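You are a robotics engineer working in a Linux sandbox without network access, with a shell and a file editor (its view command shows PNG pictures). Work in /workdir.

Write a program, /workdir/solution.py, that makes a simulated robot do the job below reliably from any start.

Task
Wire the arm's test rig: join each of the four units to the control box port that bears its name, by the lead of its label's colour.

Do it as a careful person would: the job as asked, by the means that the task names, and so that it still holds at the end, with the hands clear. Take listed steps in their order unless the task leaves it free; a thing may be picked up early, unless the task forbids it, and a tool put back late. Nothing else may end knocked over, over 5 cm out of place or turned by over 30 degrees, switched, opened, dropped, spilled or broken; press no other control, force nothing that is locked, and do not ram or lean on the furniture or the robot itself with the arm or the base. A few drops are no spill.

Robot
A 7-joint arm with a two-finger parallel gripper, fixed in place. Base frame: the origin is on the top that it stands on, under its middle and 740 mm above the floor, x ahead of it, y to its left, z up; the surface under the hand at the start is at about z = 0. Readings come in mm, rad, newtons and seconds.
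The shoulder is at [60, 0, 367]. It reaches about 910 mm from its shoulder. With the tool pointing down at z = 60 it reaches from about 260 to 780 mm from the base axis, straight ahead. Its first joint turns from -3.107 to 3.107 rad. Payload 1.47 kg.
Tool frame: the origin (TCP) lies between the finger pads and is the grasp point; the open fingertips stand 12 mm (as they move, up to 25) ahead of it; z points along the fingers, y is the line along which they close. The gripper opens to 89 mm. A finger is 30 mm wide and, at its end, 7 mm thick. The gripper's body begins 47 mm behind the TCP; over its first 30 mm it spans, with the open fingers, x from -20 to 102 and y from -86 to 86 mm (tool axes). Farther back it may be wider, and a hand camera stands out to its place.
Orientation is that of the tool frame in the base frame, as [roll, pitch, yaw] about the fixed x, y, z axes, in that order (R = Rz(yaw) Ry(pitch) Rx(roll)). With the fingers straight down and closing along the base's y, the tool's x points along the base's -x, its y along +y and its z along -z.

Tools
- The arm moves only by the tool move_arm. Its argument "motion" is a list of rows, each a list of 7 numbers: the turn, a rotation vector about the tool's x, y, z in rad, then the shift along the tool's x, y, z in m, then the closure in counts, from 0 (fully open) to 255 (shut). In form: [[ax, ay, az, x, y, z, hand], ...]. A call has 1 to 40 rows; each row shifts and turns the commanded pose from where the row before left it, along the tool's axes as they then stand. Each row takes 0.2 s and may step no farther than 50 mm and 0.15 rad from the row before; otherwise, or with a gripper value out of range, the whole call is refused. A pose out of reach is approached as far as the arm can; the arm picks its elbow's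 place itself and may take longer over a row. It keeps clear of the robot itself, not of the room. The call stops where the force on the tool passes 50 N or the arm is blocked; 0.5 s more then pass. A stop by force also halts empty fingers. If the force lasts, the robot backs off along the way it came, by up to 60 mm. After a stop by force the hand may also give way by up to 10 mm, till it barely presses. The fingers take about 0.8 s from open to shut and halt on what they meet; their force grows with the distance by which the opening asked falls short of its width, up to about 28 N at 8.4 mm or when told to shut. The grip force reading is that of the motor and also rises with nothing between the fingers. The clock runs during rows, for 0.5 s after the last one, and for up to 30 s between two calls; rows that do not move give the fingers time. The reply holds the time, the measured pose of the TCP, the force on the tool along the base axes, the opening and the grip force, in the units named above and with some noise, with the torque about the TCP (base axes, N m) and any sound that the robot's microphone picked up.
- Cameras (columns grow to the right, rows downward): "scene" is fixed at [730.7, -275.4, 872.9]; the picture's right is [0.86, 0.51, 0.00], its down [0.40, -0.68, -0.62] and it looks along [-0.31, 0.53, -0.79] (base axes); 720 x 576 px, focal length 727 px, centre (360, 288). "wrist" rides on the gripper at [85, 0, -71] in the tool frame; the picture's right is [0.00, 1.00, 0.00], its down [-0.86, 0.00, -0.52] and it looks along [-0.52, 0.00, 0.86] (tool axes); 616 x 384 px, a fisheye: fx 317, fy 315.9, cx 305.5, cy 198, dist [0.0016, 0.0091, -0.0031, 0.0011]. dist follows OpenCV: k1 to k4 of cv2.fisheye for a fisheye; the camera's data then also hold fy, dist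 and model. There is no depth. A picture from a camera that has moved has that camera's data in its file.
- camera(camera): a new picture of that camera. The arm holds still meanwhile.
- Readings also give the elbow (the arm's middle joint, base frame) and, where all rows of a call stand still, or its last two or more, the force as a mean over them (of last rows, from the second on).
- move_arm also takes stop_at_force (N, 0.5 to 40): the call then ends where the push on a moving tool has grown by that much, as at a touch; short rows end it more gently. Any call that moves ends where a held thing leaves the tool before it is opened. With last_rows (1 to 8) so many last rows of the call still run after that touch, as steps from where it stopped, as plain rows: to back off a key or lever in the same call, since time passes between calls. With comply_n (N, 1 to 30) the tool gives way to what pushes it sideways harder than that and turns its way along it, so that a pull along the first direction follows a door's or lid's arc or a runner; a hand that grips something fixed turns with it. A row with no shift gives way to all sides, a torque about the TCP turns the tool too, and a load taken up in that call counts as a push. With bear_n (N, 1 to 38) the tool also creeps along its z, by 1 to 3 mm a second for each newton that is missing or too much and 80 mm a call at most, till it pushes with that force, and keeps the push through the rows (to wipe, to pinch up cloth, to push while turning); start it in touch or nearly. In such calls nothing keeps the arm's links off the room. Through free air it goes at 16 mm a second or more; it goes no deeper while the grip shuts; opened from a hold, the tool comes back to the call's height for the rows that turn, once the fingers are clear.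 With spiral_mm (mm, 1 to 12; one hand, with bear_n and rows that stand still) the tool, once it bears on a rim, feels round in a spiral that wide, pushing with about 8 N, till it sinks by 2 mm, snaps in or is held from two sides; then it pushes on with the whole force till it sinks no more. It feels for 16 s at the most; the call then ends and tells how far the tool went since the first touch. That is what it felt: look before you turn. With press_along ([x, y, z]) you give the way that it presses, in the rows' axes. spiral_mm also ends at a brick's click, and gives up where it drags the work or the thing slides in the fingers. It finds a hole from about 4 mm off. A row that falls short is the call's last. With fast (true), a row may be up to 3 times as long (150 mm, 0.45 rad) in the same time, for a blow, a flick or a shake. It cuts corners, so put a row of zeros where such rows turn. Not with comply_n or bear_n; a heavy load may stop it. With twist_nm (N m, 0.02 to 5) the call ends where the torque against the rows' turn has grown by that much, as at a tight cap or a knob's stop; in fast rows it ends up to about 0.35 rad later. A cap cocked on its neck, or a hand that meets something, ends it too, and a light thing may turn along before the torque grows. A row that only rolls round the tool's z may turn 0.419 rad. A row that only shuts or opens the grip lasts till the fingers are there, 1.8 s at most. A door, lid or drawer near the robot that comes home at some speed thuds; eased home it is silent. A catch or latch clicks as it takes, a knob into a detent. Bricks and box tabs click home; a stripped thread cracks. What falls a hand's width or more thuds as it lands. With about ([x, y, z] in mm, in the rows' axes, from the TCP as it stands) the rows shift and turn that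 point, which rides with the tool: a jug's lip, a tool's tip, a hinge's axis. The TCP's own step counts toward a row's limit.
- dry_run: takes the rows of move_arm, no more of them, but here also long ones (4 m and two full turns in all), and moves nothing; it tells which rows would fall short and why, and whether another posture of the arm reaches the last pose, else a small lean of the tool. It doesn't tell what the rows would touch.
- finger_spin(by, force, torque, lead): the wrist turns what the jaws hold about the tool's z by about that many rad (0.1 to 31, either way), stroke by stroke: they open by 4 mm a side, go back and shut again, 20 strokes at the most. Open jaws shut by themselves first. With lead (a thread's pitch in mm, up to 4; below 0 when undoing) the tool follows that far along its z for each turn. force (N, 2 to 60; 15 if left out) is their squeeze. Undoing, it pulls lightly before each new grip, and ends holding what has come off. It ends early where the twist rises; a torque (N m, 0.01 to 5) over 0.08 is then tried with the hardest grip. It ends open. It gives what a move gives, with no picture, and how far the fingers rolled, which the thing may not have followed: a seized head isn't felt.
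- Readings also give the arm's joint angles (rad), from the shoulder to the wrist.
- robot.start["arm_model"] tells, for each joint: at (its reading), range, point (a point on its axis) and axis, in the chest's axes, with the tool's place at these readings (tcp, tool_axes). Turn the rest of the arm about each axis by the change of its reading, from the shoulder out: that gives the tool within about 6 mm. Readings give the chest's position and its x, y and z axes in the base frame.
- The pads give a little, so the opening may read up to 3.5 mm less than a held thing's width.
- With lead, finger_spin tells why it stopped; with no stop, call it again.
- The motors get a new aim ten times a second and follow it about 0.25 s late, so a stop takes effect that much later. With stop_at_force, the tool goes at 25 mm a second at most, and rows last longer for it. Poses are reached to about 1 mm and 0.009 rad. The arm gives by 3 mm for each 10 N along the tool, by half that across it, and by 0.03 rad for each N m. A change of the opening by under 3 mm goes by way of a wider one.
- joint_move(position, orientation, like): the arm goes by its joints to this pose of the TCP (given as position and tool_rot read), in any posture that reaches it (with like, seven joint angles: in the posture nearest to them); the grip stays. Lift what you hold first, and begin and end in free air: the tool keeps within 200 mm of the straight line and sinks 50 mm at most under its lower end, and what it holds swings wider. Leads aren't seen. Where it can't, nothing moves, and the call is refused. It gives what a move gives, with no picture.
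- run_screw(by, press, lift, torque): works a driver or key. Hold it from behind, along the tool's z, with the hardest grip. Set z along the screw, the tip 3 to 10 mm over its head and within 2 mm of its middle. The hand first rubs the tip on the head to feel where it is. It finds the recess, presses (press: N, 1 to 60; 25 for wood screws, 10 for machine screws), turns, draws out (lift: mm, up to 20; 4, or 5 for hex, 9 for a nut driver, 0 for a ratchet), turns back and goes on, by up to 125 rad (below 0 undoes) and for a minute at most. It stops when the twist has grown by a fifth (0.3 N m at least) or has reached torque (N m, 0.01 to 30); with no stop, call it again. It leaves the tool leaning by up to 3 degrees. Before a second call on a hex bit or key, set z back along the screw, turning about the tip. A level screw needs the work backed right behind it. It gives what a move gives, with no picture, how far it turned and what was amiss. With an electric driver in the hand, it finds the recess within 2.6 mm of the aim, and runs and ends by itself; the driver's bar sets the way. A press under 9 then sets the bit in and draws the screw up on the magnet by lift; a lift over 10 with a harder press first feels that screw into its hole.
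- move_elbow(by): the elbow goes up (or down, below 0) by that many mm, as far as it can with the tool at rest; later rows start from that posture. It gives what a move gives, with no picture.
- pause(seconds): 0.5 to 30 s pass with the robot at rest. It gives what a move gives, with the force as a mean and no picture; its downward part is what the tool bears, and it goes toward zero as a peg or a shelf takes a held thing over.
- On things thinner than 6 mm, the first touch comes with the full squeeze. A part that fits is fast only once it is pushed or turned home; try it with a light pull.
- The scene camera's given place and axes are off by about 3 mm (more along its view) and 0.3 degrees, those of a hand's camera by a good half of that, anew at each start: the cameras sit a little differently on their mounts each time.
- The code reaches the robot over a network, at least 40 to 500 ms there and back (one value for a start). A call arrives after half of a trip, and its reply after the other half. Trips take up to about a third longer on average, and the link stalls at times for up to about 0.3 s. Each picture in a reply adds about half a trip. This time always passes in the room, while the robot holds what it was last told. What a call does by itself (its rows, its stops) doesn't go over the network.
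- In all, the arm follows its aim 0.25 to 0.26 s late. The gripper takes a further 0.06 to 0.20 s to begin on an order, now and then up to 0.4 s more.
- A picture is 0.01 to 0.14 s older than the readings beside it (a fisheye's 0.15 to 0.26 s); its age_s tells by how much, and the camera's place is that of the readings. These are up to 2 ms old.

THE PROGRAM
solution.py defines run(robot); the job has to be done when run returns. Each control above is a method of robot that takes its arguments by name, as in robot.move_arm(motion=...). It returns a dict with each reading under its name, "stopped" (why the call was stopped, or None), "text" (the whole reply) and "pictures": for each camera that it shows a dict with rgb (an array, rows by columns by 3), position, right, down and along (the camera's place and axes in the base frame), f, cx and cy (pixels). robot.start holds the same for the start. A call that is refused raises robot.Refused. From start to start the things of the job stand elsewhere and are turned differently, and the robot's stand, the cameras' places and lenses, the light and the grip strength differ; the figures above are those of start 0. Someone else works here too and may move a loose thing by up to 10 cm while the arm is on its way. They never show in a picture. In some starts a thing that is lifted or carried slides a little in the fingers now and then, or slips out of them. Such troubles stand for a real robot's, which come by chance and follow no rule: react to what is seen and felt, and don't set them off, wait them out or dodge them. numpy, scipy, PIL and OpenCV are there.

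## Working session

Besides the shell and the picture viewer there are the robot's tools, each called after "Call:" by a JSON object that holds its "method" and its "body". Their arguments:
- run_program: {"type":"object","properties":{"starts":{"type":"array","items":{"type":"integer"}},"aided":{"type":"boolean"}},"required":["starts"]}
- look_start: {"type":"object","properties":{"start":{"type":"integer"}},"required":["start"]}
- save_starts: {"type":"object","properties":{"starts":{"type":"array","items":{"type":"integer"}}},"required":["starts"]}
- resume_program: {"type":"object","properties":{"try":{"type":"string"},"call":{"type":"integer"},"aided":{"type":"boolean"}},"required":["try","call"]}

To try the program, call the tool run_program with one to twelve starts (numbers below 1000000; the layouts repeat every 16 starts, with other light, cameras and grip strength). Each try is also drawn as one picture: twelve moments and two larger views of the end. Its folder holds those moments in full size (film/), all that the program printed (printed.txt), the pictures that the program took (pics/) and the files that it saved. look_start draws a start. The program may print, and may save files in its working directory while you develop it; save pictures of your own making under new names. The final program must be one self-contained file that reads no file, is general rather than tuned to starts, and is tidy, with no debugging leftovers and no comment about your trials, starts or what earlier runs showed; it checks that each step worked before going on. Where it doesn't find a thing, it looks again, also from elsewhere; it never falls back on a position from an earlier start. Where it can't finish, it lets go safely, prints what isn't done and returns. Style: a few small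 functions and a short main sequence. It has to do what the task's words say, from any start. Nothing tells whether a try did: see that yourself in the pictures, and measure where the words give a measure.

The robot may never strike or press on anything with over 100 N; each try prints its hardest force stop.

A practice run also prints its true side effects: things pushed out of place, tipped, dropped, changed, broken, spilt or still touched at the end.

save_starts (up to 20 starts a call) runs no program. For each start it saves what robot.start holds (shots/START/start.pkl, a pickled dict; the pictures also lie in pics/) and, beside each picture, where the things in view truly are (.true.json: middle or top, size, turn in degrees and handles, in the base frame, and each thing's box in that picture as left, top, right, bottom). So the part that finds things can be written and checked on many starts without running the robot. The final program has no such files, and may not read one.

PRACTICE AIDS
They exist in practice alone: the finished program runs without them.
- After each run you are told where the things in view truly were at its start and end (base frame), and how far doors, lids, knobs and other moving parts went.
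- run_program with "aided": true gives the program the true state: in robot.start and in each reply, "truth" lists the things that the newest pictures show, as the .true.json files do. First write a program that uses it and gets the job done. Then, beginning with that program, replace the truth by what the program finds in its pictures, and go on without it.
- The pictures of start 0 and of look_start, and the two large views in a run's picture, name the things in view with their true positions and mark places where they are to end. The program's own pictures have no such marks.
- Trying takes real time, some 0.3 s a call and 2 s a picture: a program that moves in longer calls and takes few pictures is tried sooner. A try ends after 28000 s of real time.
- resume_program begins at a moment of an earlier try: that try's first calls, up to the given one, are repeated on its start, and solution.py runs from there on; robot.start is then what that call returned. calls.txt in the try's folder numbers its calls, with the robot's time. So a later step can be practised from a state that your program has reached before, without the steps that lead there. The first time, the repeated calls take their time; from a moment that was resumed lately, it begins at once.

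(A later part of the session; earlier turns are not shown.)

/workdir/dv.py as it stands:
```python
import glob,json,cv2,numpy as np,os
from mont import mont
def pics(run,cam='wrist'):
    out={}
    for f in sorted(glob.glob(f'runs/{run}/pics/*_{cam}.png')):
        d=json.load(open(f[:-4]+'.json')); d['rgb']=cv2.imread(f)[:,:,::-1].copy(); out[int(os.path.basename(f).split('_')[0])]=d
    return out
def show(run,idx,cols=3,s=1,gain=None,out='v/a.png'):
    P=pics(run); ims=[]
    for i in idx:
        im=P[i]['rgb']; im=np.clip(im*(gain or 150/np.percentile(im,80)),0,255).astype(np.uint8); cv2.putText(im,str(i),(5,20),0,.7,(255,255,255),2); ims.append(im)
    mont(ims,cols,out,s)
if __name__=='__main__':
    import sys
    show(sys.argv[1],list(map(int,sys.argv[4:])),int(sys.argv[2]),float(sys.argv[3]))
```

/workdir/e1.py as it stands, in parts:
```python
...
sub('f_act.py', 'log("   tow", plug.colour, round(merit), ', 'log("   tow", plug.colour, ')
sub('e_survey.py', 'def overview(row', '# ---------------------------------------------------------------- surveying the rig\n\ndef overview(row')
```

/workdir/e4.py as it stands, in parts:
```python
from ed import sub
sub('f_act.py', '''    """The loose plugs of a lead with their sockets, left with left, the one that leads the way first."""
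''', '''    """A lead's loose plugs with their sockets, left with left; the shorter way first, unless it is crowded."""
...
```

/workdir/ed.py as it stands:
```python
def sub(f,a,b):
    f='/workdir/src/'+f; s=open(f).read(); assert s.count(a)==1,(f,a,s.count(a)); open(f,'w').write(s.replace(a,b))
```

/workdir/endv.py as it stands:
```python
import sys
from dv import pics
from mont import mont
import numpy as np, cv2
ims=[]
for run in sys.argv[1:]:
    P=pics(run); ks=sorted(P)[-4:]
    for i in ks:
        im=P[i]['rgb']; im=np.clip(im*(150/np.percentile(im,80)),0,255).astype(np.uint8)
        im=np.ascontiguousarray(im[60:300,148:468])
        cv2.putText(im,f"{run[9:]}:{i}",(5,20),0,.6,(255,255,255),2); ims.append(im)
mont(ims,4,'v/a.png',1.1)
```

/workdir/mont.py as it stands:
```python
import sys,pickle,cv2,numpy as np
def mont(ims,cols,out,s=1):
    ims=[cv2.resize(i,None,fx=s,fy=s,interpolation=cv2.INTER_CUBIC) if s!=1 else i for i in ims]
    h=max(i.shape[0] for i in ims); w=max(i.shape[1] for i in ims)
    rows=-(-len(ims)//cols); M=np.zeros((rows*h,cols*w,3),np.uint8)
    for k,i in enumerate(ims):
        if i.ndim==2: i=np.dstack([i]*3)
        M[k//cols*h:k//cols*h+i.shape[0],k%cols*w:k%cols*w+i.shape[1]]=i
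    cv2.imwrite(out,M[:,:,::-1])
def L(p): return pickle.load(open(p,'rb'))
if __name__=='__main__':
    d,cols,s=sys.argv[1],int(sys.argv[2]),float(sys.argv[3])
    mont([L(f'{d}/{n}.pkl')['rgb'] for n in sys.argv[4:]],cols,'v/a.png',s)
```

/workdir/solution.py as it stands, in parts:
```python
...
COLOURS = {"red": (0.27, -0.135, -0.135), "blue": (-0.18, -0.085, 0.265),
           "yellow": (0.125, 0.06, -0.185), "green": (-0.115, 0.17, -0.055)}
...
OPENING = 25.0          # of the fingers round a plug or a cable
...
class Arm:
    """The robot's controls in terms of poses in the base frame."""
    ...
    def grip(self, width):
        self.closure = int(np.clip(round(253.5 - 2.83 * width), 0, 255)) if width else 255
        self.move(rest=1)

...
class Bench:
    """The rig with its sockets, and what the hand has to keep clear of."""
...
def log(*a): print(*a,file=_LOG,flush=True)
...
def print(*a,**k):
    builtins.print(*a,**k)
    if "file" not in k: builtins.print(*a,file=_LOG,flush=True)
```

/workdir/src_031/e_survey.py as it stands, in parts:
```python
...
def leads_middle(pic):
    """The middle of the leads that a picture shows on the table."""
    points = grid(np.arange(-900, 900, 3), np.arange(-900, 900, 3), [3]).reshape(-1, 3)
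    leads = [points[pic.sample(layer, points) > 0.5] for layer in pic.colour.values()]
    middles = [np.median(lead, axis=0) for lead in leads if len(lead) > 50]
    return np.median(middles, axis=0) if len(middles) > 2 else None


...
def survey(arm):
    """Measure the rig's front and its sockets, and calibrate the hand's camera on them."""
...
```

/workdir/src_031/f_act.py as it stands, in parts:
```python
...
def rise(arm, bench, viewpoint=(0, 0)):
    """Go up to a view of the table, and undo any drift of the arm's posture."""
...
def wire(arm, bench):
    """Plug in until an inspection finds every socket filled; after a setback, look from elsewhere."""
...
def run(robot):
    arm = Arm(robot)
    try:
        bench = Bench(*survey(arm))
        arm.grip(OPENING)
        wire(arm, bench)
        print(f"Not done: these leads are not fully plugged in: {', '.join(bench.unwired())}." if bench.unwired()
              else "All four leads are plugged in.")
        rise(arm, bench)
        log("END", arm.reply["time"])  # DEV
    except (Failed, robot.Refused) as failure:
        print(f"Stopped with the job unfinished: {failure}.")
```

View /workdir/v/a.png

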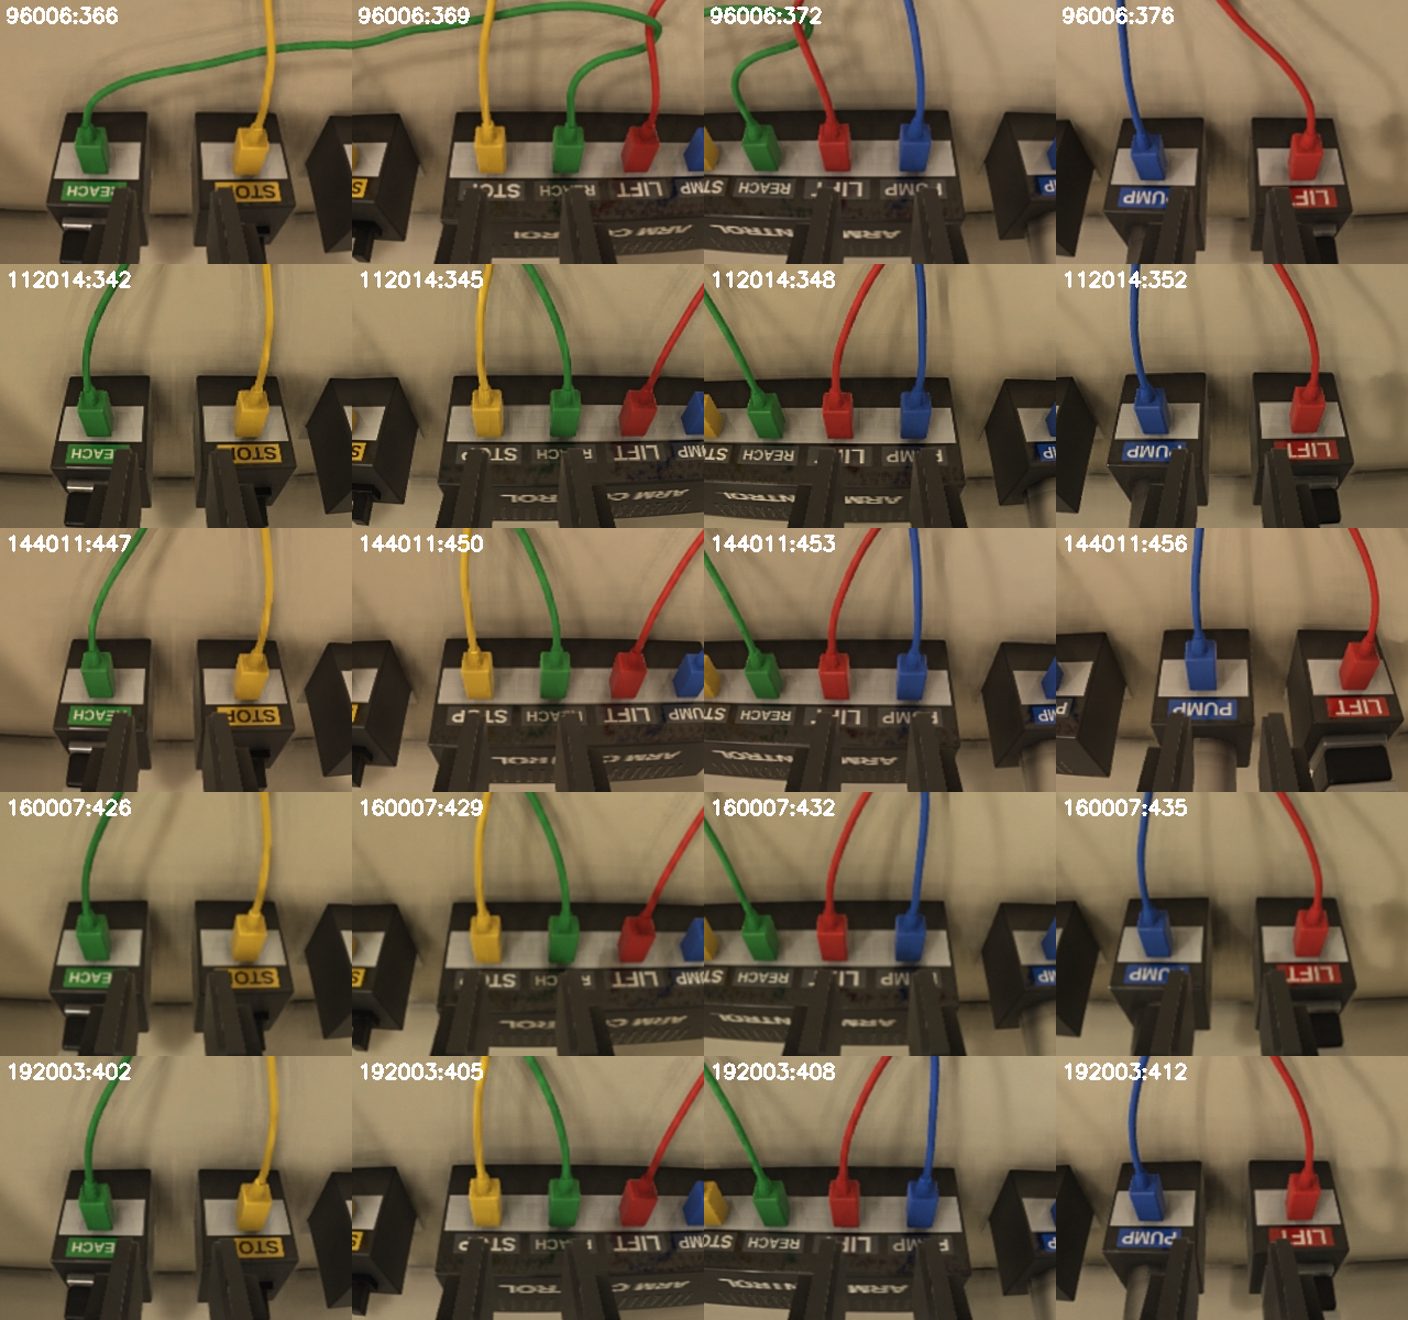

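```bash
cd /workdir && python3 - <<'EOF'
from ed import sub
sub('e_survey.py','''"""The middle of the leads that a picture shows on the table."""''','''"""The middle of the leads that a picture shows on the table; or None."""''')
sub('f_act.py','''    arm = Arm(robot)
    try:
        bench = Bench(*survey(arm))
        arm.grip(OPENING)
        wire(arm, bench)
        print(f"Not done: these leads are not fully plugged in: {', '.join(bench.unwired())}." if bench.unwired()
              else "All four leads are plugged in.")
        rise(arm, bench)
        log("END", arm.reply["time"])  # DEV
    except (Failed, robot.Refused) as failure:
        print(f"Stopped with the job unfinished: {failure}.")''','''    arm, unwired = Arm(robot), list(COLOURS)
    try:
        bench = Bench(*survey(arm))
        arm.grip(OPENING)
        wire(arm, bench)
        unwired = bench.unwired()
        rise(arm, bench)
        log("END", arm.reply["time"])  # DEV
    except (Failed, robot.Refused) as failure:
        print(f"Stopped: {failure}.")
    print(f"Not done: these leads are not fully plugged in: {', '.join(unwired)}." if unwired
          else "All four leads are plugged in.")''')
EOF
python3 build.py final && wc -l solution.py && grep -n "log(\|DEV\|FORCE_SEARCH\|open(\|pickle" solution.py; awk 'length>120' solution.py; python3 -m pyflakes solution.py 2>&1 | head; python3 - <<'EOF'
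import ast,re
s=open('/workdir/solution.py').read()
t=ast.parse(s)
names=[n.name for n in ast.walk(t) if isinstance(n,(ast.FunctionDef,ast.ClassDef))]+[x.id for n in t.body if isinstance(n,ast.Assign) for tt in n.targets for x in ast.walk(tt) if isinstance(x,ast.Name)]
print([n for n in names if len(re.findall(r'\b'+n+r'\b',s))<2])
print(max((n.end_lineno-n.lineno+1,n.name) for n in ast.walk(t) if isinstance(n,ast.FunctionDef)))
EOF
grep -n "#" solution.py | cut -c1-150; tail -25 solution.py; cp -r src src_032
```

```text
998 solution.py
python3.13: No module named pyflakes
['run']
(28, 'match_outline')
18:# Each colour's offset from the table's colour, in r, g, b shares.
22:# The rig: heights of sockets and labels on its front.
25:# A plug's body (length, width, height), the boot behind it and the longest metal tip.
28:CABLE_SPAN = 350.0      # how far apart two places on a lead's ends may be taken
29:SEATED = 3.6            # the gap that shows between a plug that is home and the front, at most
31:VIEWPOINTS = ((0, 0), (0, 70), (120, 0), (-120, 0))     # over the table: to the left, farther back
32:FINGER_ROW = 238        # the open fingers show below this row of the hand's picture
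33:OPENING = 25.0          # of the fingers round a plug or a cable
35:# How well an outline has to fit: where a plug is expected, anywhere else, and straight in a socket.
81:# ---------------------------------------------------------------- pictures
140:# ---------------------------------------------------------------- finding the rig
144:    pose: Pose              # at the hole's mouth; axes: inward, left, up
145:    flat: bool              # takes a flat plug, which has to be level
146:    colour: str = None      # of the lead that belongs in it
148:    tries: int = 0          # how often a plug was to be brought to it
261:# ---------------------------------------------------------------- finding plugs and cables
266:    pose: Pose              # at the body's middle; axes: toward the tip, left, up
267:    score: float = 0.0      # how well its outline fitted
364:            seen = own[:, 9:].mean(1)       # it passes under another lead
392:    slide *= abs(shift[1]) > 5      # less is within the error of the grasp
404:# ---------------------------------------------------------------- the arm
407:RING = (203.0, 717.0)                           # the wrist's least and greatest distance from it
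408:MOUNT = Pose(np.array([85.0, 0.0, -71.0]),      # the hand's camera in the tool's frame
460:        self.offset = np.zeros(3)       # from the tool's readings to the places that its camera gives
525:# ---------------------------------------------------------------- room for the hand
531:# The nearly shut hand in the tool's frame: fingers, knuckles, body, block, camera, wrist.
552:        self.pinched = []       # places where the fingers have gone for a cable
582:# ---------------------------------------------------------------- surveying the rig
637:# ---------------------------------------------------------------- plugging in
645:# The lean keeps the hand's body off the motors.
803:# ---------------------------------------------------------------- moving a plug into the open
901:# ---------------------------------------------------------------- the job
926:    crowded = (ways[1, 0] < 50, ways[0, 1] > -50)       # it would end next to the other plug, or beyond it
934:        straight = Pose(goal.position, arm.pose.axes)       # an arm that is folded up can still go outward
    for step in range(1, 61):
        try:
            if step % 6 == 0 or not bench.unwired():
                inspect(arm, bench, 0.4)
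                if not bench.unwired():
                    return
            next_step(arm, bench, VIEWPOINTS[setbacks % len(VIEWPOINTS)])
        except (Failed, arm.robot.Refused) as failure:
            print(f"Setback: {failure}.")
            let_go(arm)
            setbacks += 1


def run(robot):
    arm, unwired = Arm(robot), list(COLOURS)
    try:
        bench = Bench(*survey(arm))
        arm.grip(OPENING)
        wire(arm, bench)
        unwired = bench.unwired()
        rise(arm, bench)
    except (Failed, robot.Refused) as failure:
        print(f"Stopped: {failure}.")
    print(f"Not done: these leads are not fully plugged in: {', '.join(unwired)}." if unwired
          else "All four leads are plugged in.")
```

Call:
{"method": "run_program", "body": {"starts": [800000,800001,800002,800003,800004,800005,800006,800007]}}

```text
start 800000: the program ran to its end; ended at 640 s after 364 calls; force stops 0; side effects: none; picture: runs/032_start800000/film.png
truly, at the start (base frame, mm): red lead middle [361.0, 157.0, 4.0]; red plug middle [303.0, 277.0, 8.0], turned -15.0 degrees; red plug middle [390.0, 253.0, 8.0], turned -15.0 degrees; blue lead middle [315.0, 56.0, 4.0]; blue plug middle [264.0, 164.0, 8.0], turned 2.0 degrees; blue plug middle [354.0, 169.0, 8.0], turned 4.0 degrees; yellow lead middle [697.0, 84.0, 3.0]; yellow plug middle [740.0, 198.0, 8.0], turned 1.0 degrees; yellow plug middle [650.0, 196.0, 8.0], turned 1.0 degrees; green lead middle [496.0, 114.0, 3.0]; green plug middle [565.0, 213.0, 8.0], turned -13.0 degrees; green plug middle [478.0, 233.0, 8.0], turned -13.0 degrees
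truly, at the end (base frame, mm): red lead middle [325.0, 227.0, 22.0]; red plug middle [195.0, 322.0, 44.0], turned 0.0 degrees; red plug middle [427.0, 322.0, 45.0], turned -3.0 degrees; blue lead middle [333.0, 213.0, 23.0]; blue plug middle [285.0, 321.0, 45.0], turned 0.0 degrees; yellow lead middle [564.0, 213.0, 23.0]; yellow plug middle [615.0, 323.0, 45.0], turned 0.0 degrees; yellow plug middle [516.0, 323.0, 45.0], turned 0.0 degrees; green lead middle [588.0, 226.0, 22.0]; green plug middle [705.0, 322.0, 45.0], turned 0.0 degrees; green plug middle [472.0, 322.0, 45.0], turned 0.0 degrees
truly, parts that move: left wardrobe door turns from 0 (shut) to 100 (open) degrees: 0 at the start, 0 to 0 on the way, 0 at the end
Setback: the blue cable could not be drawn.
All four leads are plugged in.

start 800001: the program ran to its end; ended at 514 s after 327 calls; force stops 0; side effects: none; picture: runs/032_start800001/film.png
truly, at the start (base frame, mm): red lead middle [397.0, 133.0, 3.0]; red plug middle [334.0, 236.0, 8.0], turned 10.0 degrees; red plug middle [422.0, 251.0, 8.0], turned 10.0 degrees; blue lead middle [298.0, 48.0, 3.0]; blue plug middle [204.0, 123.0, 8.0], turned 29.0 degrees; blue plug middle [283.0, 167.0, 8.0], turned 29.0 degrees; yellow lead middle [673.0, 124.0, 3.0]; yellow plug middle [741.0, 225.0, 8.0], turned -12.0 degrees; yellow plug middle [653.0, 243.0, 8.0], turned -12.0 degrees; green lead middle [543.0, 131.0, 3.0]; green plug middle [588.0, 243.0, 8.0], turned 0.0 degrees; green plug middle [498.0, 243.0, 8.0], turned 0.0 degrees
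truly, at the end (base frame, mm): red lead middle [311.0, 226.0, 22.0]; red plug middle [195.0, 322.0, 45.0], turned 0.0 degrees; red plug middle [428.0, 322.0, 45.0], turned 0.0 degrees; blue lead middle [336.0, 213.0, 23.0]; blue plug middle [285.0, 321.0, 45.0], turned 0.0 degrees; blue plug middle [384.0, 321.0, 45.0], turned 0.0 degrees; yellow lead middle [565.0, 213.0, 22.0]; yellow plug middle [615.0, 323.0, 45.0], turned 0.0 degrees; yellow plug middle [516.0, 323.0, 45.0], turned 0.0 degrees; green lead middle [588.0, 225.0, 24.0]; green plug middle [705.0, 322.0, 45.0], turned 0.0 degrees; green plug middle [472.0, 322.0, 45.0], turned 0.0 degrees
All four leads are plugged in.

start 800002: the program ran to its end; ended at 746 s after 438 calls; force stops 0; side effects: none; picture: runs/032_start800002/film.png
truly, at the start (base frame, mm): red lead middle [437.0, 153.0, 3.0]; red plug middle [354.0, 242.0, 8.0], turned 21.0 degrees; red plug middle [438.0, 274.0, 8.0], turned 21.0 degrees; blue lead middle [228.0, 94.0, 3.0]; blue plug middle [153.0, 187.0, 8.0], turned 17.0 degrees; blue plug middle [239.0, 213.0, 8.0], turned 17.0 degrees; yellow lead middle [758.0, 150.0, 3.0]; yellow plug middle [735.0, 269.0, 8.0], turned 33.0 degrees; yellow plug middle [659.0, 221.0, 8.0], turned 33.0 degrees; green lead middle [574.0, 116.0, 3.0]; green plug middle [601.0, 234.0, 8.0], turned 9.0 degrees; green plug middle [512.0, 220.0, 8.0], turned 9.0 degrees
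truly, at the end (base frame, mm): red lead middle [312.0, 225.0, 22.0]; red plug middle [195.0, 322.0, 45.0], turned 0.0 degrees; red plug middle [428.0, 322.0, 45.0], turned 0.0 degrees; blue lead middle [336.0, 213.0, 23.0]; blue plug middle [285.0, 321.0, 45.0], turned 0.0 degrees; yellow lead middle [581.0, 219.0, 22.0]; yellow plug middle [615.0, 323.0, 45.0], turned 0.0 degrees; yellow plug middle [516.0, 322.0, 45.0], turned 0.0 degrees; green lead middle [588.0, 226.0, 21.0]; green plug middle [705.0, 322.0, 45.0], turned 0.0 degrees; green plug middle [472.0, 322.0, 45.0], turned 0.0 degrees
truly, parts that move: left wardrobe door turns from 0 (shut) to 100 (open) degrees: 0 at the start, 0 to 0 on the way, 0 at the end
Setback: the yellow cable could not be drawn.
All four leads are plugged in.

start 800003: the program ran to its end; ended at 701 s after 384 calls; force stops 0; side effects: none; picture: runs/032_start800003/film.png
truly, at the start (base frame, mm): red lead middle [338.0, 149.0, 4.0]; red plug middle [356.0, 269.0, 8.0], turned -32.0 degrees; red plug middle [434.0, 222.0, 8.0], turned -31.0 degrees; blue lead middle [287.0, 157.0, 4.0]; blue plug middle [210.0, 250.0, 8.0], turned 17.0 degrees; blue plug middle [298.0, 275.0, 8.0], turned 18.0 degrees; yellow lead middle [632.0, 95.0, 3.0]; yellow plug middle [729.0, 167.0, 8.0], turned -32.0 degrees; yellow plug middle [653.0, 215.0, 8.0], turned -32.0 degrees; green lead middle [514.0, 122.0, 3.0]; green plug middle [581.0, 225.0, 8.0], turned -12.0 degrees; green plug middle [492.0, 240.0, 8.0], turned -10.0 degrees
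truly, at the end (base frame, mm): red lead middle [312.0, 226.0, 22.0]; red plug middle [195.0, 322.0, 45.0], turned 0.0 degrees; red plug middle [428.0, 322.0, 45.0], turned 0.0 degrees; blue lead middle [317.0, 218.0, 21.0]; blue plug middle [285.0, 320.0, 46.0], turned 0.0 degrees; blue plug middle [385.0, 320.0, 44.0], turned 2.0 degrees; yellow lead middle [564.0, 213.0, 23.0]; yellow plug middle [615.0, 323.0, 45.0], turned 0.0 degrees; yellow plug middle [516.0, 323.0, 45.0], turned 0.0 degrees; green lead middle [588.0, 226.0, 21.0]; green plug middle [705.0, 322.0, 45.0], turned 0.0 degrees; green plug middle [472.0, 322.0, 45.0], turned 0.0 degrees
truly, parts that move: left wardrobe door turns from 0 (shut) to 100 (open) degrees: 0 at the start, 0 to 0 on the way, 0 at the end
Setback: the blue cable could not be drawn.
All four leads are plugged in.

start 800004: the program ran to its end; ended at 593 s after 376 calls; force stops 0; side effects: none; picture: runs/032_start800004/film.png
truly, at the start (base frame, mm): red lead middle [383.0, 100.0, 4.0]; red plug middle [327.0, 210.0, 8.0], turned 7.0 degrees; red plug middle [417.0, 215.0, 8.0], turned 5.0 degrees; blue lead middle [257.0, 111.0, 3.0]; blue plug middle [181.0, 203.0, 8.0], turned 17.0 degrees; blue plug middle [267.0, 230.0, 8.0], turned 17.0 degrees; yellow lead middle [734.0, 165.0, 3.0]; yellow plug middle [787.0, 274.0, 8.0], turned -4.0 degrees; yellow plug middle [697.0, 280.0, 8.0], turned -4.0 degrees; green lead middle [401.0, 152.0, 3.0]; green plug middle [461.0, 257.0, 8.0], turned -7.0 degrees; green plug middle [372.0, 268.0, 8.0], turned -8.0 degrees
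truly, at the end (base frame, mm): red lead middle [311.0, 225.0, 24.0]; red plug middle [195.0, 322.0, 45.0], turned 0.0 degrees; red plug middle [428.0, 322.0, 45.0], turned 0.0 degrees; blue lead middle [336.0, 213.0, 22.0]; blue plug middle [285.0, 321.0, 45.0], turned 0.0 degrees; blue plug middle [384.0, 321.0, 45.0], turned 0.0 degrees; yellow lead middle [564.0, 213.0, 23.0]; yellow plug middle [615.0, 323.0, 45.0], turned 0.0 degrees; yellow plug middle [516.0, 323.0, 45.0], turned 0.0 degrees; green lead middle [588.0, 226.0, 21.0]; green plug middle [705.0, 322.0, 45.0], turned 0.0 degrees; green plug middle [472.0, 322.0, 45.0], turned 0.0 degrees
truly, parts that move: left wardrobe door turns from 0 (shut) to 100 (open) degrees: 0 at the start, 0 to 0 on the way, 0 at the end
All four leads are plugged in.

start 800005: the program ran to its end; ended at 624 s after 355 calls; force stops 0; side effects: none; picture: runs/032_start800005/film.png
truly, at the start (base frame, mm): red lead middle [342.0, 169.0, 3.0]; red plug middle [297.0, 281.0, 8.0], turned 0.0 degrees; red plug middle [387.0, 281.0, 8.0], turned 0.0 degrees; blue lead middle [245.0, 96.0, 3.0]; blue plug middle [172.0, 190.0, 8.0], turned 18.0 degrees; blue plug middle [257.0, 215.0, 8.0], turned 10.0 degrees; yellow lead middle [638.0, 95.0, 3.0]; yellow plug middle [711.0, 190.0, 8.0], turned -16.0 degrees; yellow plug middle [625.0, 216.0, 8.0], turned -16.0 degrees; green lead middle [517.0, 99.0, 3.0]; green plug middle [556.0, 215.0, 8.0], turned 3.0 degrees; green plug middle [467.0, 209.0, 8.0], turned 4.0 degrees
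truly, at the end (base frame, mm): red lead middle [311.0, 226.0, 22.0]; red plug middle [195.0, 322.0, 45.0], turned 0.0 degrees; red plug middle [428.0, 322.0, 45.0], turned 0.0 degrees; blue lead middle [336.0, 213.0, 23.0]; blue plug middle [285.0, 321.0, 45.0], turned 0.0 degrees; yellow lead middle [563.0, 213.0, 22.0]; yellow plug middle [615.0, 323.0, 45.0], turned 0.0 degrees; green lead middle [589.0, 225.0, 22.0]; green plug middle [705.0, 322.0, 45.0], turned 0.0 degrees; green plug middle [472.0, 322.0, 45.0], turned 0.0 degrees
All four leads are plugged in.

start 800006: the program ran to its end; ended at 609 s after 328 calls; force stops 0; side effects: none; picture: runs/032_start800006/film.png
truly, at the start (base frame, mm): red lead middle [54.0, -422.0, 4.0]; red plug middle [127.0, -325.0, 8.0], turned -59.0 degrees; red plug middle [173.0, -403.0, 8.0], turned -59.0 degrees; blue lead middle [75.0, -221.0, 3.0]; blue plug middle [189.0, -185.0, 8.0], turned -95.0 degrees; blue plug middle [182.0, -275.0, 8.0], turned -95.0 degrees; yellow lead middle [-40.0, -688.0, 3.0]; yellow plug middle [76.0, -722.0, 8.0], turned -84.0 degrees; yellow plug middle [68.0, -632.0, 8.0], turned -84.0 degrees; green lead middle [73.0, -534.0, 5.0]; green plug middle [197.0, -553.0, 8.0], turned -56.0 degrees; green plug middle [147.0, -479.0, 8.0], turned -56.0 degrees
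truly, at the end (base frame, mm): red lead middle [131.0, -330.0, 26.0]; red plug middle [222.0, -195.0, 45.0], turned -89.0 degrees; red plug middle [222.0, -428.0, 45.0], turned -90.0 degrees; blue lead middle [114.0, -343.0, 22.0]; blue plug middle [221.0, -285.0, 45.0], turned -89.0 degrees; blue plug middle [220.0, -384.0, 45.0], turned -90.0 degrees; yellow lead middle [113.0, -565.0, 25.0]; yellow plug middle [223.0, -615.0, 45.0], turned -90.0 degrees; yellow plug middle [223.0, -516.0, 45.0], turned -90.0 degrees; green lead middle [156.0, -550.0, 37.0]; green plug middle [222.0, -705.0, 45.0], turned -91.0 degrees; green plug middle [222.0, -472.0, 45.0], turned -90.0 degrees
All four leads are plugged in.

start 800007: the program ran to its end; ended at 750 s after 427 calls; force stops 0; side effects: none; picture: runs/032_start800007/film.png
truly, at the start (base frame, mm): red lead middle [313.0, 150.0, 4.0]; red plug middle [338.0, 273.0, 8.0], turned -35.0 degrees; red plug middle [412.0, 213.0, 8.0], turned -30.0 degrees; blue lead middle [284.0, 128.0, 3.0]; blue plug middle [187.0, 197.0, 8.0], turned 35.0 degrees; blue plug middle [262.0, 247.0, 8.0], turned 28.0 degrees; yellow lead middle [595.0, 78.0, 3.0]; yellow plug middle [692.0, 150.0, 8.0], turned -32.0 degrees; yellow plug middle [616.0, 197.0, 8.0], turned -32.0 degrees; green lead middle [559.0, 179.0, 8.0]; green plug middle [599.0, 293.0, 8.0], turned 3.0 degrees; green plug middle [510.0, 287.0, 8.0], turned 3.0 degrees
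truly, at the end (base frame, mm): red lead middle [313.0, 226.0, 21.0]; red plug middle [195.0, 322.0, 45.0], turned 1.0 degrees; red plug middle [428.0, 322.0, 45.0], turned 0.0 degrees; blue lead middle [326.0, 214.0, 22.0]; blue plug middle [285.0, 321.0, 45.0], turned 0.0 degrees; blue plug middle [384.0, 321.0, 45.0], turned 0.0 degrees; yellow lead middle [564.0, 213.0, 23.0]; yellow plug middle [615.0, 323.0, 45.0], turned 0.0 degrees; yellow plug middle [516.0, 323.0, 45.0], turned 0.0 degrees; green lead middle [588.0, 226.0, 24.0]; green plug middle [705.0, 322.0, 45.0], turned 0.0 degrees; green plug middle [472.0, 322.0, 45.0], turned 0.0 degrees
All four leads are plugged in.
```

```bash
cd /workdir && python3 endv.py 032_start800000 032_start800002 032_start800003 032_start800005 032_start800006; grep -c . runs/032_start800000/calls.txt; head -3 runs/032_start800000/calls.txt | cut -c1-300; for s in 0 1 2 3 4 5 6 7; do echo $s $(grep -o "snap" runs/032_start80000$s/calls.txt | wc -l); done
```

```text
364
1 6.2 s joint_move
2 7.9 s move_arm
3 9.1 s pause
0 0
1 0
2 0
3 0
4 0
5 0
6 0
7 0
```

View /workdir/v/a.png

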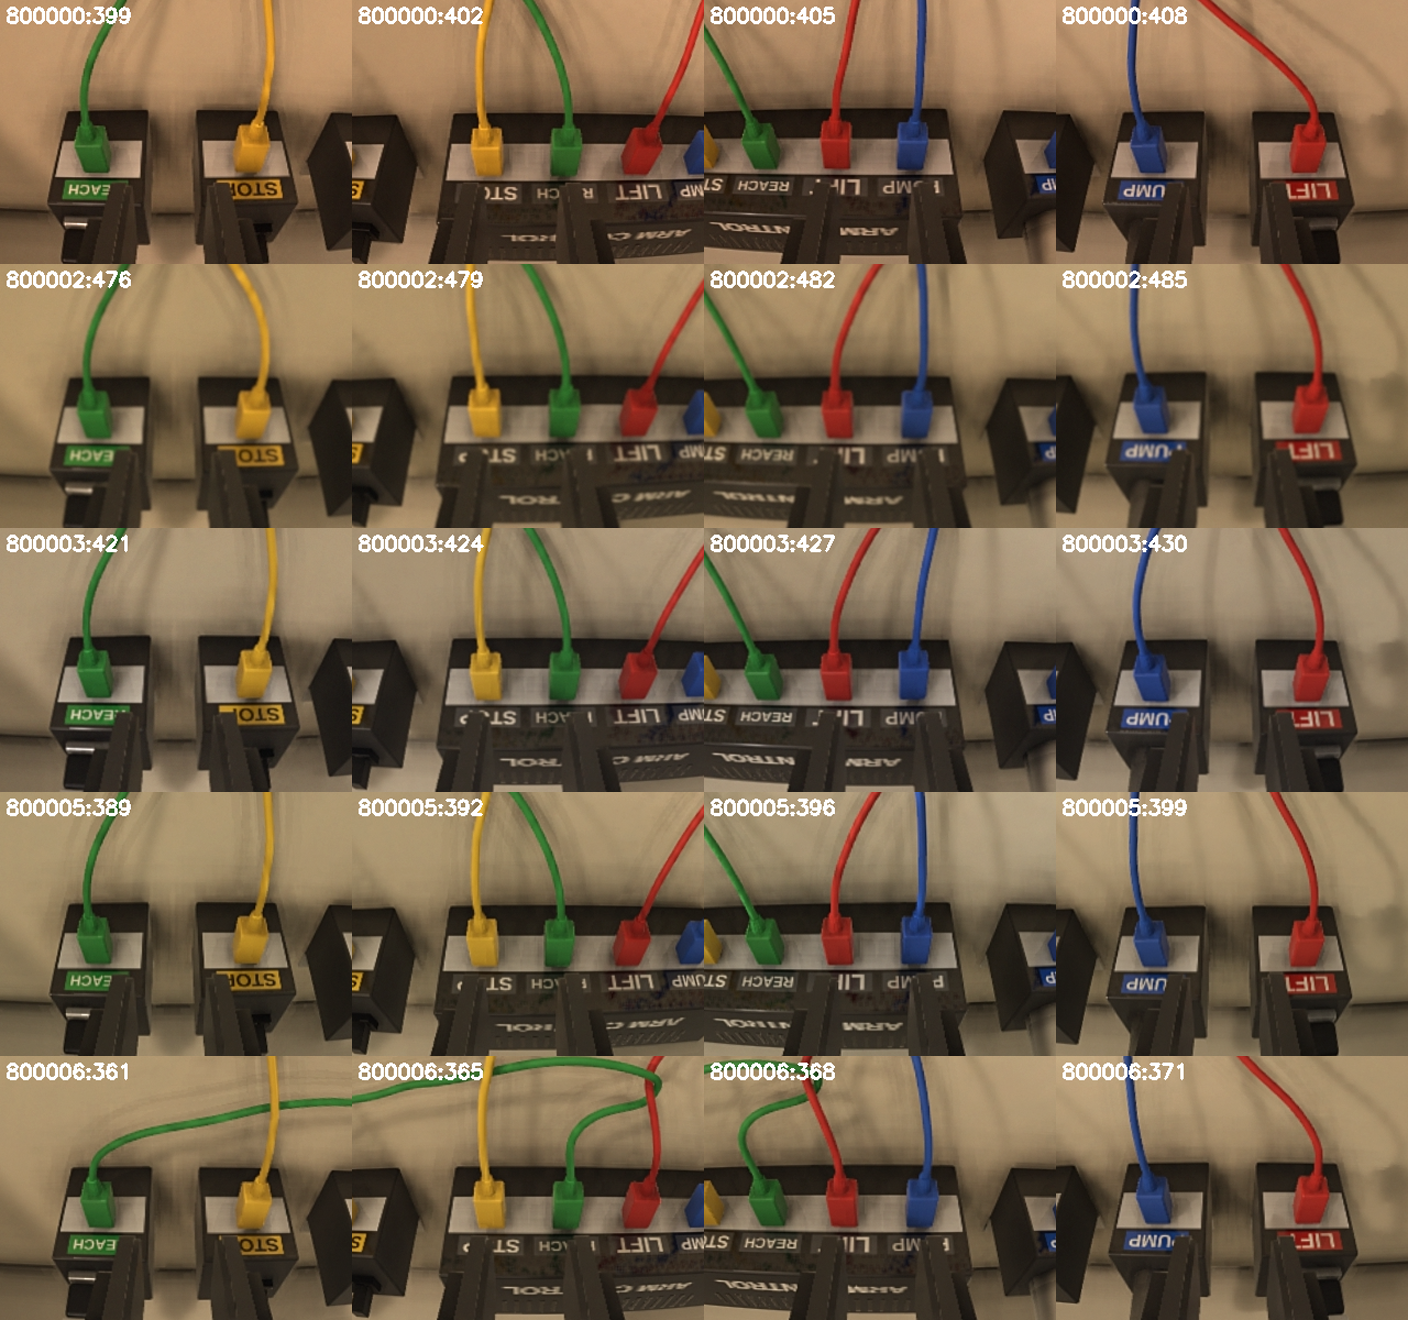

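View /workdir/runs/032_start800000/film.png

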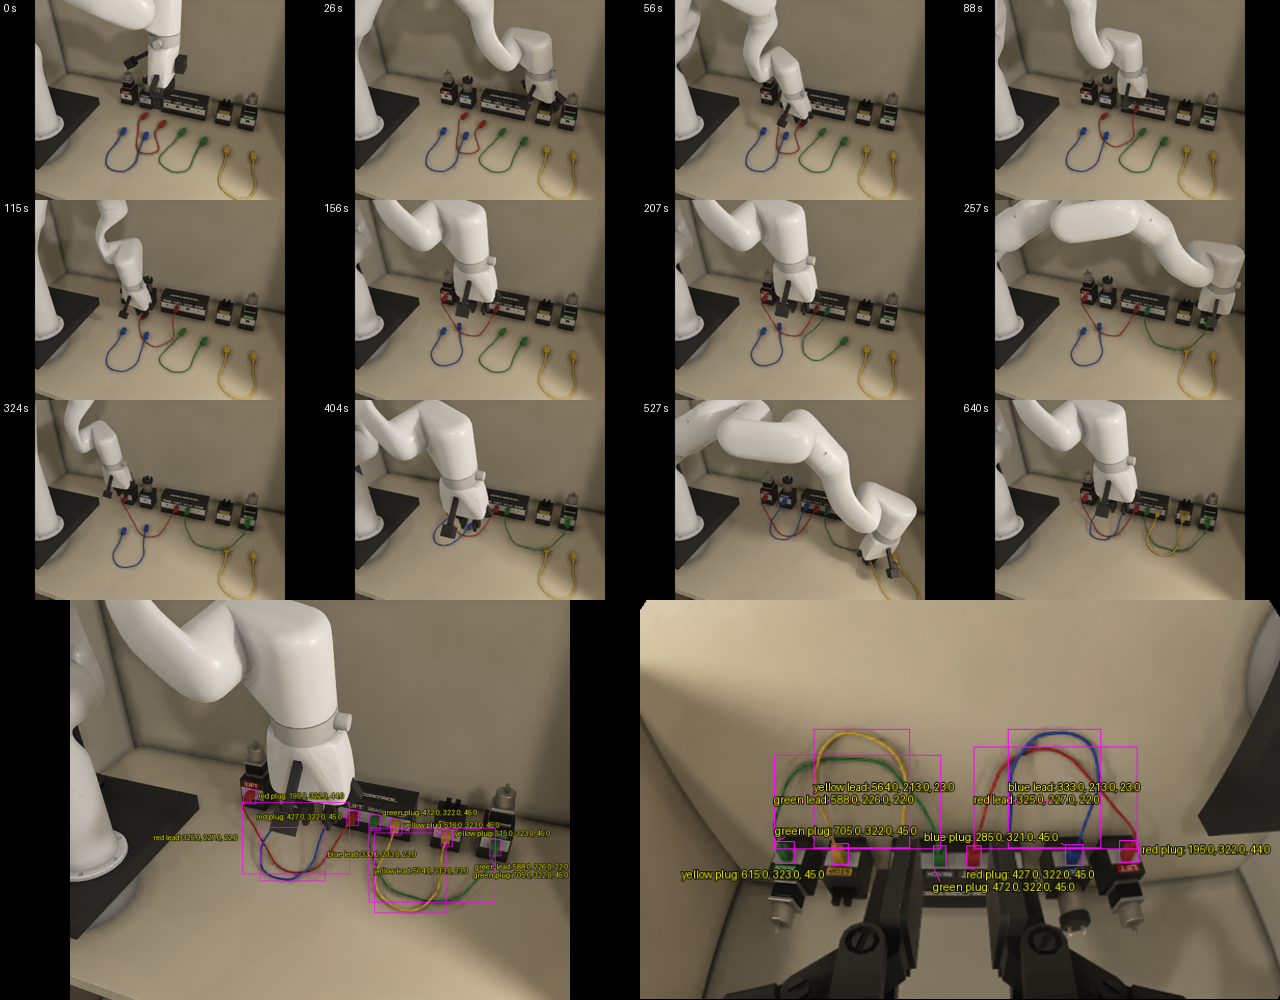

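Call:
{"method": "run_program", "body": {"starts": [800008,800009,800010,800011,800012,800013,800014,800015]}}

```text
start 800008: the program ran to its end; ended at 609 s after 359 calls; force stops 0; side effects: none; picture: runs/033_start800008/film.png
truly, at the start (base frame, mm): red lead middle [337.0, 130.0, 3.0]; red plug middle [294.0, 243.0, 8.0], turned -1.0 degrees; red plug middle [384.0, 241.0, 8.0], turned -1.0 degrees; blue lead middle [222.0, 77.0, 3.0]; blue plug middle [167.0, 182.0, 8.0], turned 5.0 degrees; blue plug middle [257.0, 191.0, 8.0], turned 5.0 degrees; yellow lead middle [730.0, 143.0, 3.0]; yellow plug middle [712.0, 263.0, 8.0], turned 30.0 degrees; yellow plug middle [635.0, 218.0, 8.0], turned 30.0 degrees; green lead middle [553.0, 158.0, 3.0]; green plug middle [548.0, 279.0, 8.0], turned 24.0 degrees; green plug middle [466.0, 242.0, 8.0], turned 24.0 degrees
truly, at the end (base frame, mm): red lead middle [312.0, 225.0, 21.0]; red plug middle [195.0, 322.0, 44.0], turned 0.0 degrees; red plug middle [428.0, 322.0, 45.0], turned 0.0 degrees; blue lead middle [335.0, 213.0, 23.0]; blue plug middle [285.0, 321.0, 45.0], turned 0.0 degrees; blue plug middle [384.0, 321.0, 45.0], turned 0.0 degrees; yellow lead middle [579.0, 218.0, 21.0]; yellow plug middle [615.0, 323.0, 45.0], turned 0.0 degrees; yellow plug middle [516.0, 323.0, 45.0], turned -1.0 degrees; green lead middle [589.0, 225.0, 23.0]; green plug middle [705.0, 322.0, 45.0], turned 0.0 degrees; green plug middle [472.0, 322.0, 45.0], turned 0.0 degrees
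Setback: the yellow cable could not be drawn.
All four leads are plugged in.

start 800009: the program ran to its end; ended at 649 s after 423 calls; force stops 0; side effects: none; picture: runs/033_start800009/film.png
truly, at the start (base frame, mm): red lead middle [168.0, -388.0, 3.0]; red plug middle [282.0, -348.0, 8.0], turned -93.0 degrees; red plug middle [278.0, -438.0, 8.0], turned -93.0 degrees; blue lead middle [170.0, -194.0, 3.0]; blue plug middle [287.0, -219.0, 8.0], turned -124.0 degrees; blue plug middle [236.0, -293.0, 8.0], turned -124.0 degrees; yellow lead middle [78.0, -576.0, 3.0]; yellow plug middle [192.0, -619.0, 8.0], turned -89.0 degrees; yellow plug middle [190.0, -529.0, 8.0], turned -89.0 degrees; green lead middle [143.0, -541.0, 4.0]; green plug middle [260.0, -569.0, 8.0], turned -82.0 degrees; green plug middle [247.0, -480.0, 8.0], turned -82.0 degrees
truly, at the end (base frame, mm): red lead middle [222.0, -303.0, 28.0]; red plug middle [322.0, -195.0, 45.0], turned -90.0 degrees; red plug middle [321.0, -427.0, 45.0], turned -94.0 degrees; blue lead middle [213.0, -335.0, 22.0]; blue plug middle [321.0, -285.0, 45.0], turned -90.0 degrees; blue plug middle [321.0, -384.0, 45.0], turned -90.0 degrees; yellow lead middle [213.0, -567.0, 22.0]; yellow plug middle [323.0, -615.0, 45.0], turned -90.0 degrees; yellow plug middle [323.0, -516.0, 45.0], turned -91.0 degrees; green lead middle [230.0, -575.0, 39.0]; green plug middle [322.0, -705.0, 45.0], turned -90.0 degrees; green plug middle [322.0, -472.0, 45.0], turned -90.0 degrees
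Setback: the blue cable could not be drawn.
All four leads are plugged in.

start 800010: the program ran to its end; ended at 595 s after 354 calls; force stops 0; side effects: none; picture: runs/033_start800010/film.png
truly, at the start (base frame, mm): red lead middle [475.0, 84.0, 5.0]; red plug middle [433.0, 197.0, 8.0], turned -3.0 degrees; red plug middle [523.0, 195.0, 8.0], turned -1.0 degrees; blue lead middle [235.0, 153.0, 3.0]; blue plug middle [206.0, 269.0, 8.0], turned -8.0 degrees; blue plug middle [296.0, 255.0, 8.0], turned -8.0 degrees; yellow lead middle [607.0, 124.0, 4.0]; yellow plug middle [709.0, 190.0, 8.0], turned -35.0 degrees; yellow plug middle [635.0, 242.0, 8.0], turned -35.0 degrees; green lead middle [552.0, 163.0, 4.0]; green plug middle [581.0, 280.0, 8.0], turned 7.0 degrees; green plug middle [492.0, 268.0, 8.0], turned 7.0 degrees
truly, at the end (base frame, mm): red lead middle [312.0, 225.0, 23.0]; red plug middle [195.0, 322.0, 45.0], turned 0.0 degrees; red plug middle [428.0, 322.0, 45.0], turned 0.0 degrees; blue lead middle [320.0, 219.0, 22.0]; blue plug middle [285.0, 321.0, 45.0], turned 0.0 degrees; yellow lead middle [563.0, 214.0, 22.0]; yellow plug middle [615.0, 323.0, 45.0], turned 0.0 degrees; yellow plug middle [516.0, 323.0, 45.0], turned 0.0 degrees; green lead middle [587.0, 225.0, 23.0]; green plug middle [705.0, 322.0, 45.0], turned -1.0 degrees; green plug middle [472.0, 322.0, 45.0], turned 0.0 degrees
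All four leads are plugged in.

start 800011: the program ran to its end; ended at 727 s after 399 calls; force stops 0; side effects: none; picture: runs/033_start800011/film.png
truly, at the start (base frame, mm): red lead middle [426.0, -6.0, 3.0]; red plug middle [355.0, 92.0, 8.0], turned 14.0 degrees; red plug middle [442.0, 114.0, 8.0], turned 14.0 degrees; blue lead middle [239.0, -45.0, 3.0]; blue plug middle [178.0, 58.0, 8.0], turned 9.0 degrees; blue plug middle [267.0, 72.0, 8.0], turned 9.0 degrees; yellow lead middle [642.0, 34.0, 3.0]; yellow plug middle [716.0, 131.0, 8.0], turned -15.0 degrees; yellow plug middle [629.0, 154.0, 8.0], turned -16.0 degrees; green lead middle [584.0, 68.0, 4.0]; green plug middle [574.0, 188.0, 8.0], turned 25.0 degrees; green plug middle [495.0, 150.0, 8.0], turned 26.0 degrees
truly, at the end (base frame, mm): red lead middle [311.0, 126.0, 22.0]; red plug middle [195.0, 222.0, 45.0], turned 0.0 degrees; red plug middle [428.0, 222.0, 45.0], turned 0.0 degrees; blue lead middle [335.0, 113.0, 23.0]; blue plug middle [285.0, 221.0, 45.0], turned 0.0 degrees; blue plug middle [384.0, 221.0, 45.0], turned 0.0 degrees; yellow lead middle [567.0, 114.0, 23.0]; yellow plug middle [615.0, 223.0, 45.0], turned 1.0 degrees; yellow plug middle [516.0, 223.0, 45.0], turned 0.0 degrees; green lead middle [586.0, 126.0, 19.0]; green plug middle [705.0, 222.0, 45.0], turned -1.0 degrees; green plug middle [472.0, 222.0, 45.0], turned 0.0 degrees
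truly, parts that move: left wardrobe door turns from 0 (shut) to 100 (open) degrees: 0 at the start, 0 to 0 on the way, 0 at the end
All four leads are plugged in.

start 800012: the program ran to its end; ended at 665 s after 410 calls; force stops 0; side effects: none; picture: runs/033_start800012/film.png
truly, at the start (base frame, mm): red lead middle [353.0, 154.0, 3.0]; red plug middle [298.0, 262.0, 8.0], turned 5.0 degrees; red plug middle [387.0, 270.0, 8.0], turned 5.0 degrees; blue lead middle [301.0, 35.0, 3.0]; blue plug middle [258.0, 146.0, 8.0], turned -1.0 degrees; blue plug middle [348.0, 144.0, 8.0], turned -1.0 degrees; yellow lead middle [687.0, 110.0, 3.0]; yellow plug middle [709.0, 229.0, 8.0], turned 12.0 degrees; yellow plug middle [621.0, 211.0, 8.0], turned 12.0 degrees; green lead middle [505.0, 105.0, 3.0]; green plug middle [534.0, 223.0, 8.0], turned 8.0 degrees; green plug middle [445.0, 210.0, 8.0], turned 8.0 degrees
truly, at the end (base frame, mm): red lead middle [311.0, 225.0, 21.0]; red plug middle [195.0, 322.0, 45.0], turned 0.0 degrees; red plug middle [428.0, 322.0, 45.0], turned 0.0 degrees; blue lead middle [336.0, 213.0, 23.0]; blue plug middle [285.0, 321.0, 45.0], turned 0.0 degrees; blue plug middle [384.0, 321.0, 45.0], turned 0.0 degrees; yellow lead middle [565.0, 213.0, 23.0]; yellow plug middle [615.0, 323.0, 45.0], turned 0.0 degrees; yellow plug middle [516.0, 323.0, 45.0], turned 0.0 degrees; green lead middle [592.0, 225.0, 20.0]; green plug middle [705.0, 322.0, 45.0], turned -1.0 degrees; green plug middle [473.0, 322.0, 45.0], turned 2.0 degrees
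Setback: the blue cable could not be drawn.
All four leads are plugged in.

start 800013: the program ran to its end; ended at 583 s after 361 calls; force stops 0; side effects: none; picture: runs/033_start800013/film.png
truly, at the start (base frame, mm): red lead middle [343.0, 103.0, 3.0]; red plug middle [323.0, 223.0, 8.0], turned -13.0 degrees; red plug middle [411.0, 203.0, 8.0], turned -13.0 degrees; blue lead middle [251.0, 146.0, 3.0]; blue plug middle [191.0, 223.0, 8.0], turned 35.0 degrees; blue plug middle [265.0, 274.0, 8.0], turned 35.0 degrees; yellow lead middle [737.0, 150.0, 3.0]; yellow plug middle [784.0, 262.0, 8.0], turned -1.0 degrees; yellow plug middle [694.0, 264.0, 8.0], turned -1.0 degrees; green lead middle [482.0, 171.0, 3.0]; green plug middle [509.0, 289.0, 8.0], turned 9.0 degrees; green plug middle [420.0, 275.0, 8.0], turned 9.0 degrees
truly, at the end (base frame, mm): red lead middle [311.0, 224.0, 25.0]; red plug middle [195.0, 322.0, 45.0], turned 0.0 degrees; red plug middle [428.0, 322.0, 45.0], turned -1.0 degrees; blue lead middle [303.0, 221.0, 23.0]; blue plug middle [285.0, 321.0, 45.0], turned 0.0 degrees; blue plug middle [384.0, 321.0, 45.0], turned 0.0 degrees; yellow lead middle [564.0, 213.0, 23.0]; yellow plug middle [615.0, 323.0, 45.0], turned 0.0 degrees; yellow plug middle [516.0, 323.0, 45.0], turned 0.0 degrees; green lead middle [589.0, 226.0, 21.0]; green plug middle [705.0, 322.0, 45.0], turned 0.0 degrees; green plug middle [472.0, 322.0, 45.0], turned 0.0 degrees
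truly, parts that move: left wardrobe door turns from 0 (shut) to 100 (open) degrees: 0 at the start, 0 to 0 on the way, 0 at the end
All four leads are plugged in.

start 800014: the program ran to its end; ended at 628 s after 382 calls; force stops 0; side effects: none; picture: runs/033_start800014/film.png
truly, at the start (base frame, mm): red lead middle [382.0, -70.0, 3.0]; red plug middle [404.0, 49.0, 8.0], turned -32.0 degrees; red plug middle [480.0, 1.0, 8.0], turned -32.0 degrees; blue lead middle [255.0, -68.0, 4.0]; blue plug middle [323.0, 31.0, 8.0], turned -56.0 degrees; blue plug middle [372.0, -44.0, 8.0], turned -57.0 degrees; yellow lead middle [486.0, -373.0, 3.0]; yellow plug middle [597.0, -324.0, 8.0], turned -44.0 degrees; yellow plug middle [533.0, -261.0, 8.0], turned -44.0 degrees; green lead middle [455.0, -184.0, 3.0]; green plug middle [575.0, -199.0, 8.0], turned -75.0 degrees; green plug middle [552.0, -112.0, 8.0], turned -75.0 degrees
truly, at the end (base frame, mm): red lead middle [380.0, 10.0, 22.0]; red plug middle [366.0, 161.0, 45.0], turned -45.0 degrees; red plug middle [531.0, -4.0, 45.0], turned -45.0 degrees; blue lead middle [381.0, -2.0, 22.0]; blue plug middle [428.0, 96.0, 45.0], turned -45.0 degrees; blue plug middle [498.0, 26.0, 45.0], turned -45.0 degrees; yellow lead middle [550.0, -177.0, 23.0]; yellow plug middle [663.0, -136.0, 45.0], turned -45.0 degrees; yellow plug middle [593.0, -66.0, 45.0], turned -45.0 degrees; green lead middle [576.0, -186.0, 21.0]; green plug middle [727.0, -200.0, 45.0], turned -45.0 degrees; green plug middle [562.0, -35.0, 45.0], turned -45.0 degrees
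All four leads are plugged in.

start 800015: the program ran to its end; ended at 550 s after 316 calls; force stops 0; side effects: none; picture: runs/033_start800015/film.png
truly, at the start (base frame, mm): red lead middle [435.0, 139.0, 3.0]; red plug middle [336.0, 208.0, 8.0], turned 34.0 degrees; red plug middle [411.0, 259.0, 8.0], turned 34.0 degrees; blue lead middle [283.0, 116.0, 3.0]; blue plug middle [192.0, 193.0, 8.0], turned 28.0 degrees; blue plug middle [271.0, 235.0, 8.0], turned 28.0 degrees; yellow lead middle [702.0, 136.0, 3.0]; yellow plug middle [741.0, 250.0, 8.0], turned 3.0 degrees; yellow plug middle [651.0, 246.0, 8.0], turned 3.0 degrees; green lead middle [528.0, 163.0, 5.0]; green plug middle [598.0, 261.0, 8.0], turned -15.0 degrees; green plug middle [510.0, 284.0, 8.0], turned -14.0 degrees
truly, at the end (base frame, mm): red lead middle [311.0, 225.0, 23.0]; red plug middle [195.0, 322.0, 45.0], turned 0.0 degrees; red plug middle [428.0, 322.0, 45.0], turned 0.0 degrees; blue lead middle [337.0, 213.0, 22.0]; blue plug middle [285.0, 321.0, 45.0], turned 0.0 degrees; yellow lead middle [564.0, 213.0, 22.0]; yellow plug middle [615.0, 323.0, 44.0], turned 0.0 degrees; green lead middle [587.0, 224.0, 24.0]; green plug middle [705.0, 321.0, 45.0], turned -1.0 degrees; green plug middle [472.0, 322.0, 45.0], turned 0.0 degrees
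All four leads are plugged in.
```

```bash
cd /workdir && python3 endv.py 033_start800009 033_start800010 033_start800012 033_start800015
```

```text
(no output)
```

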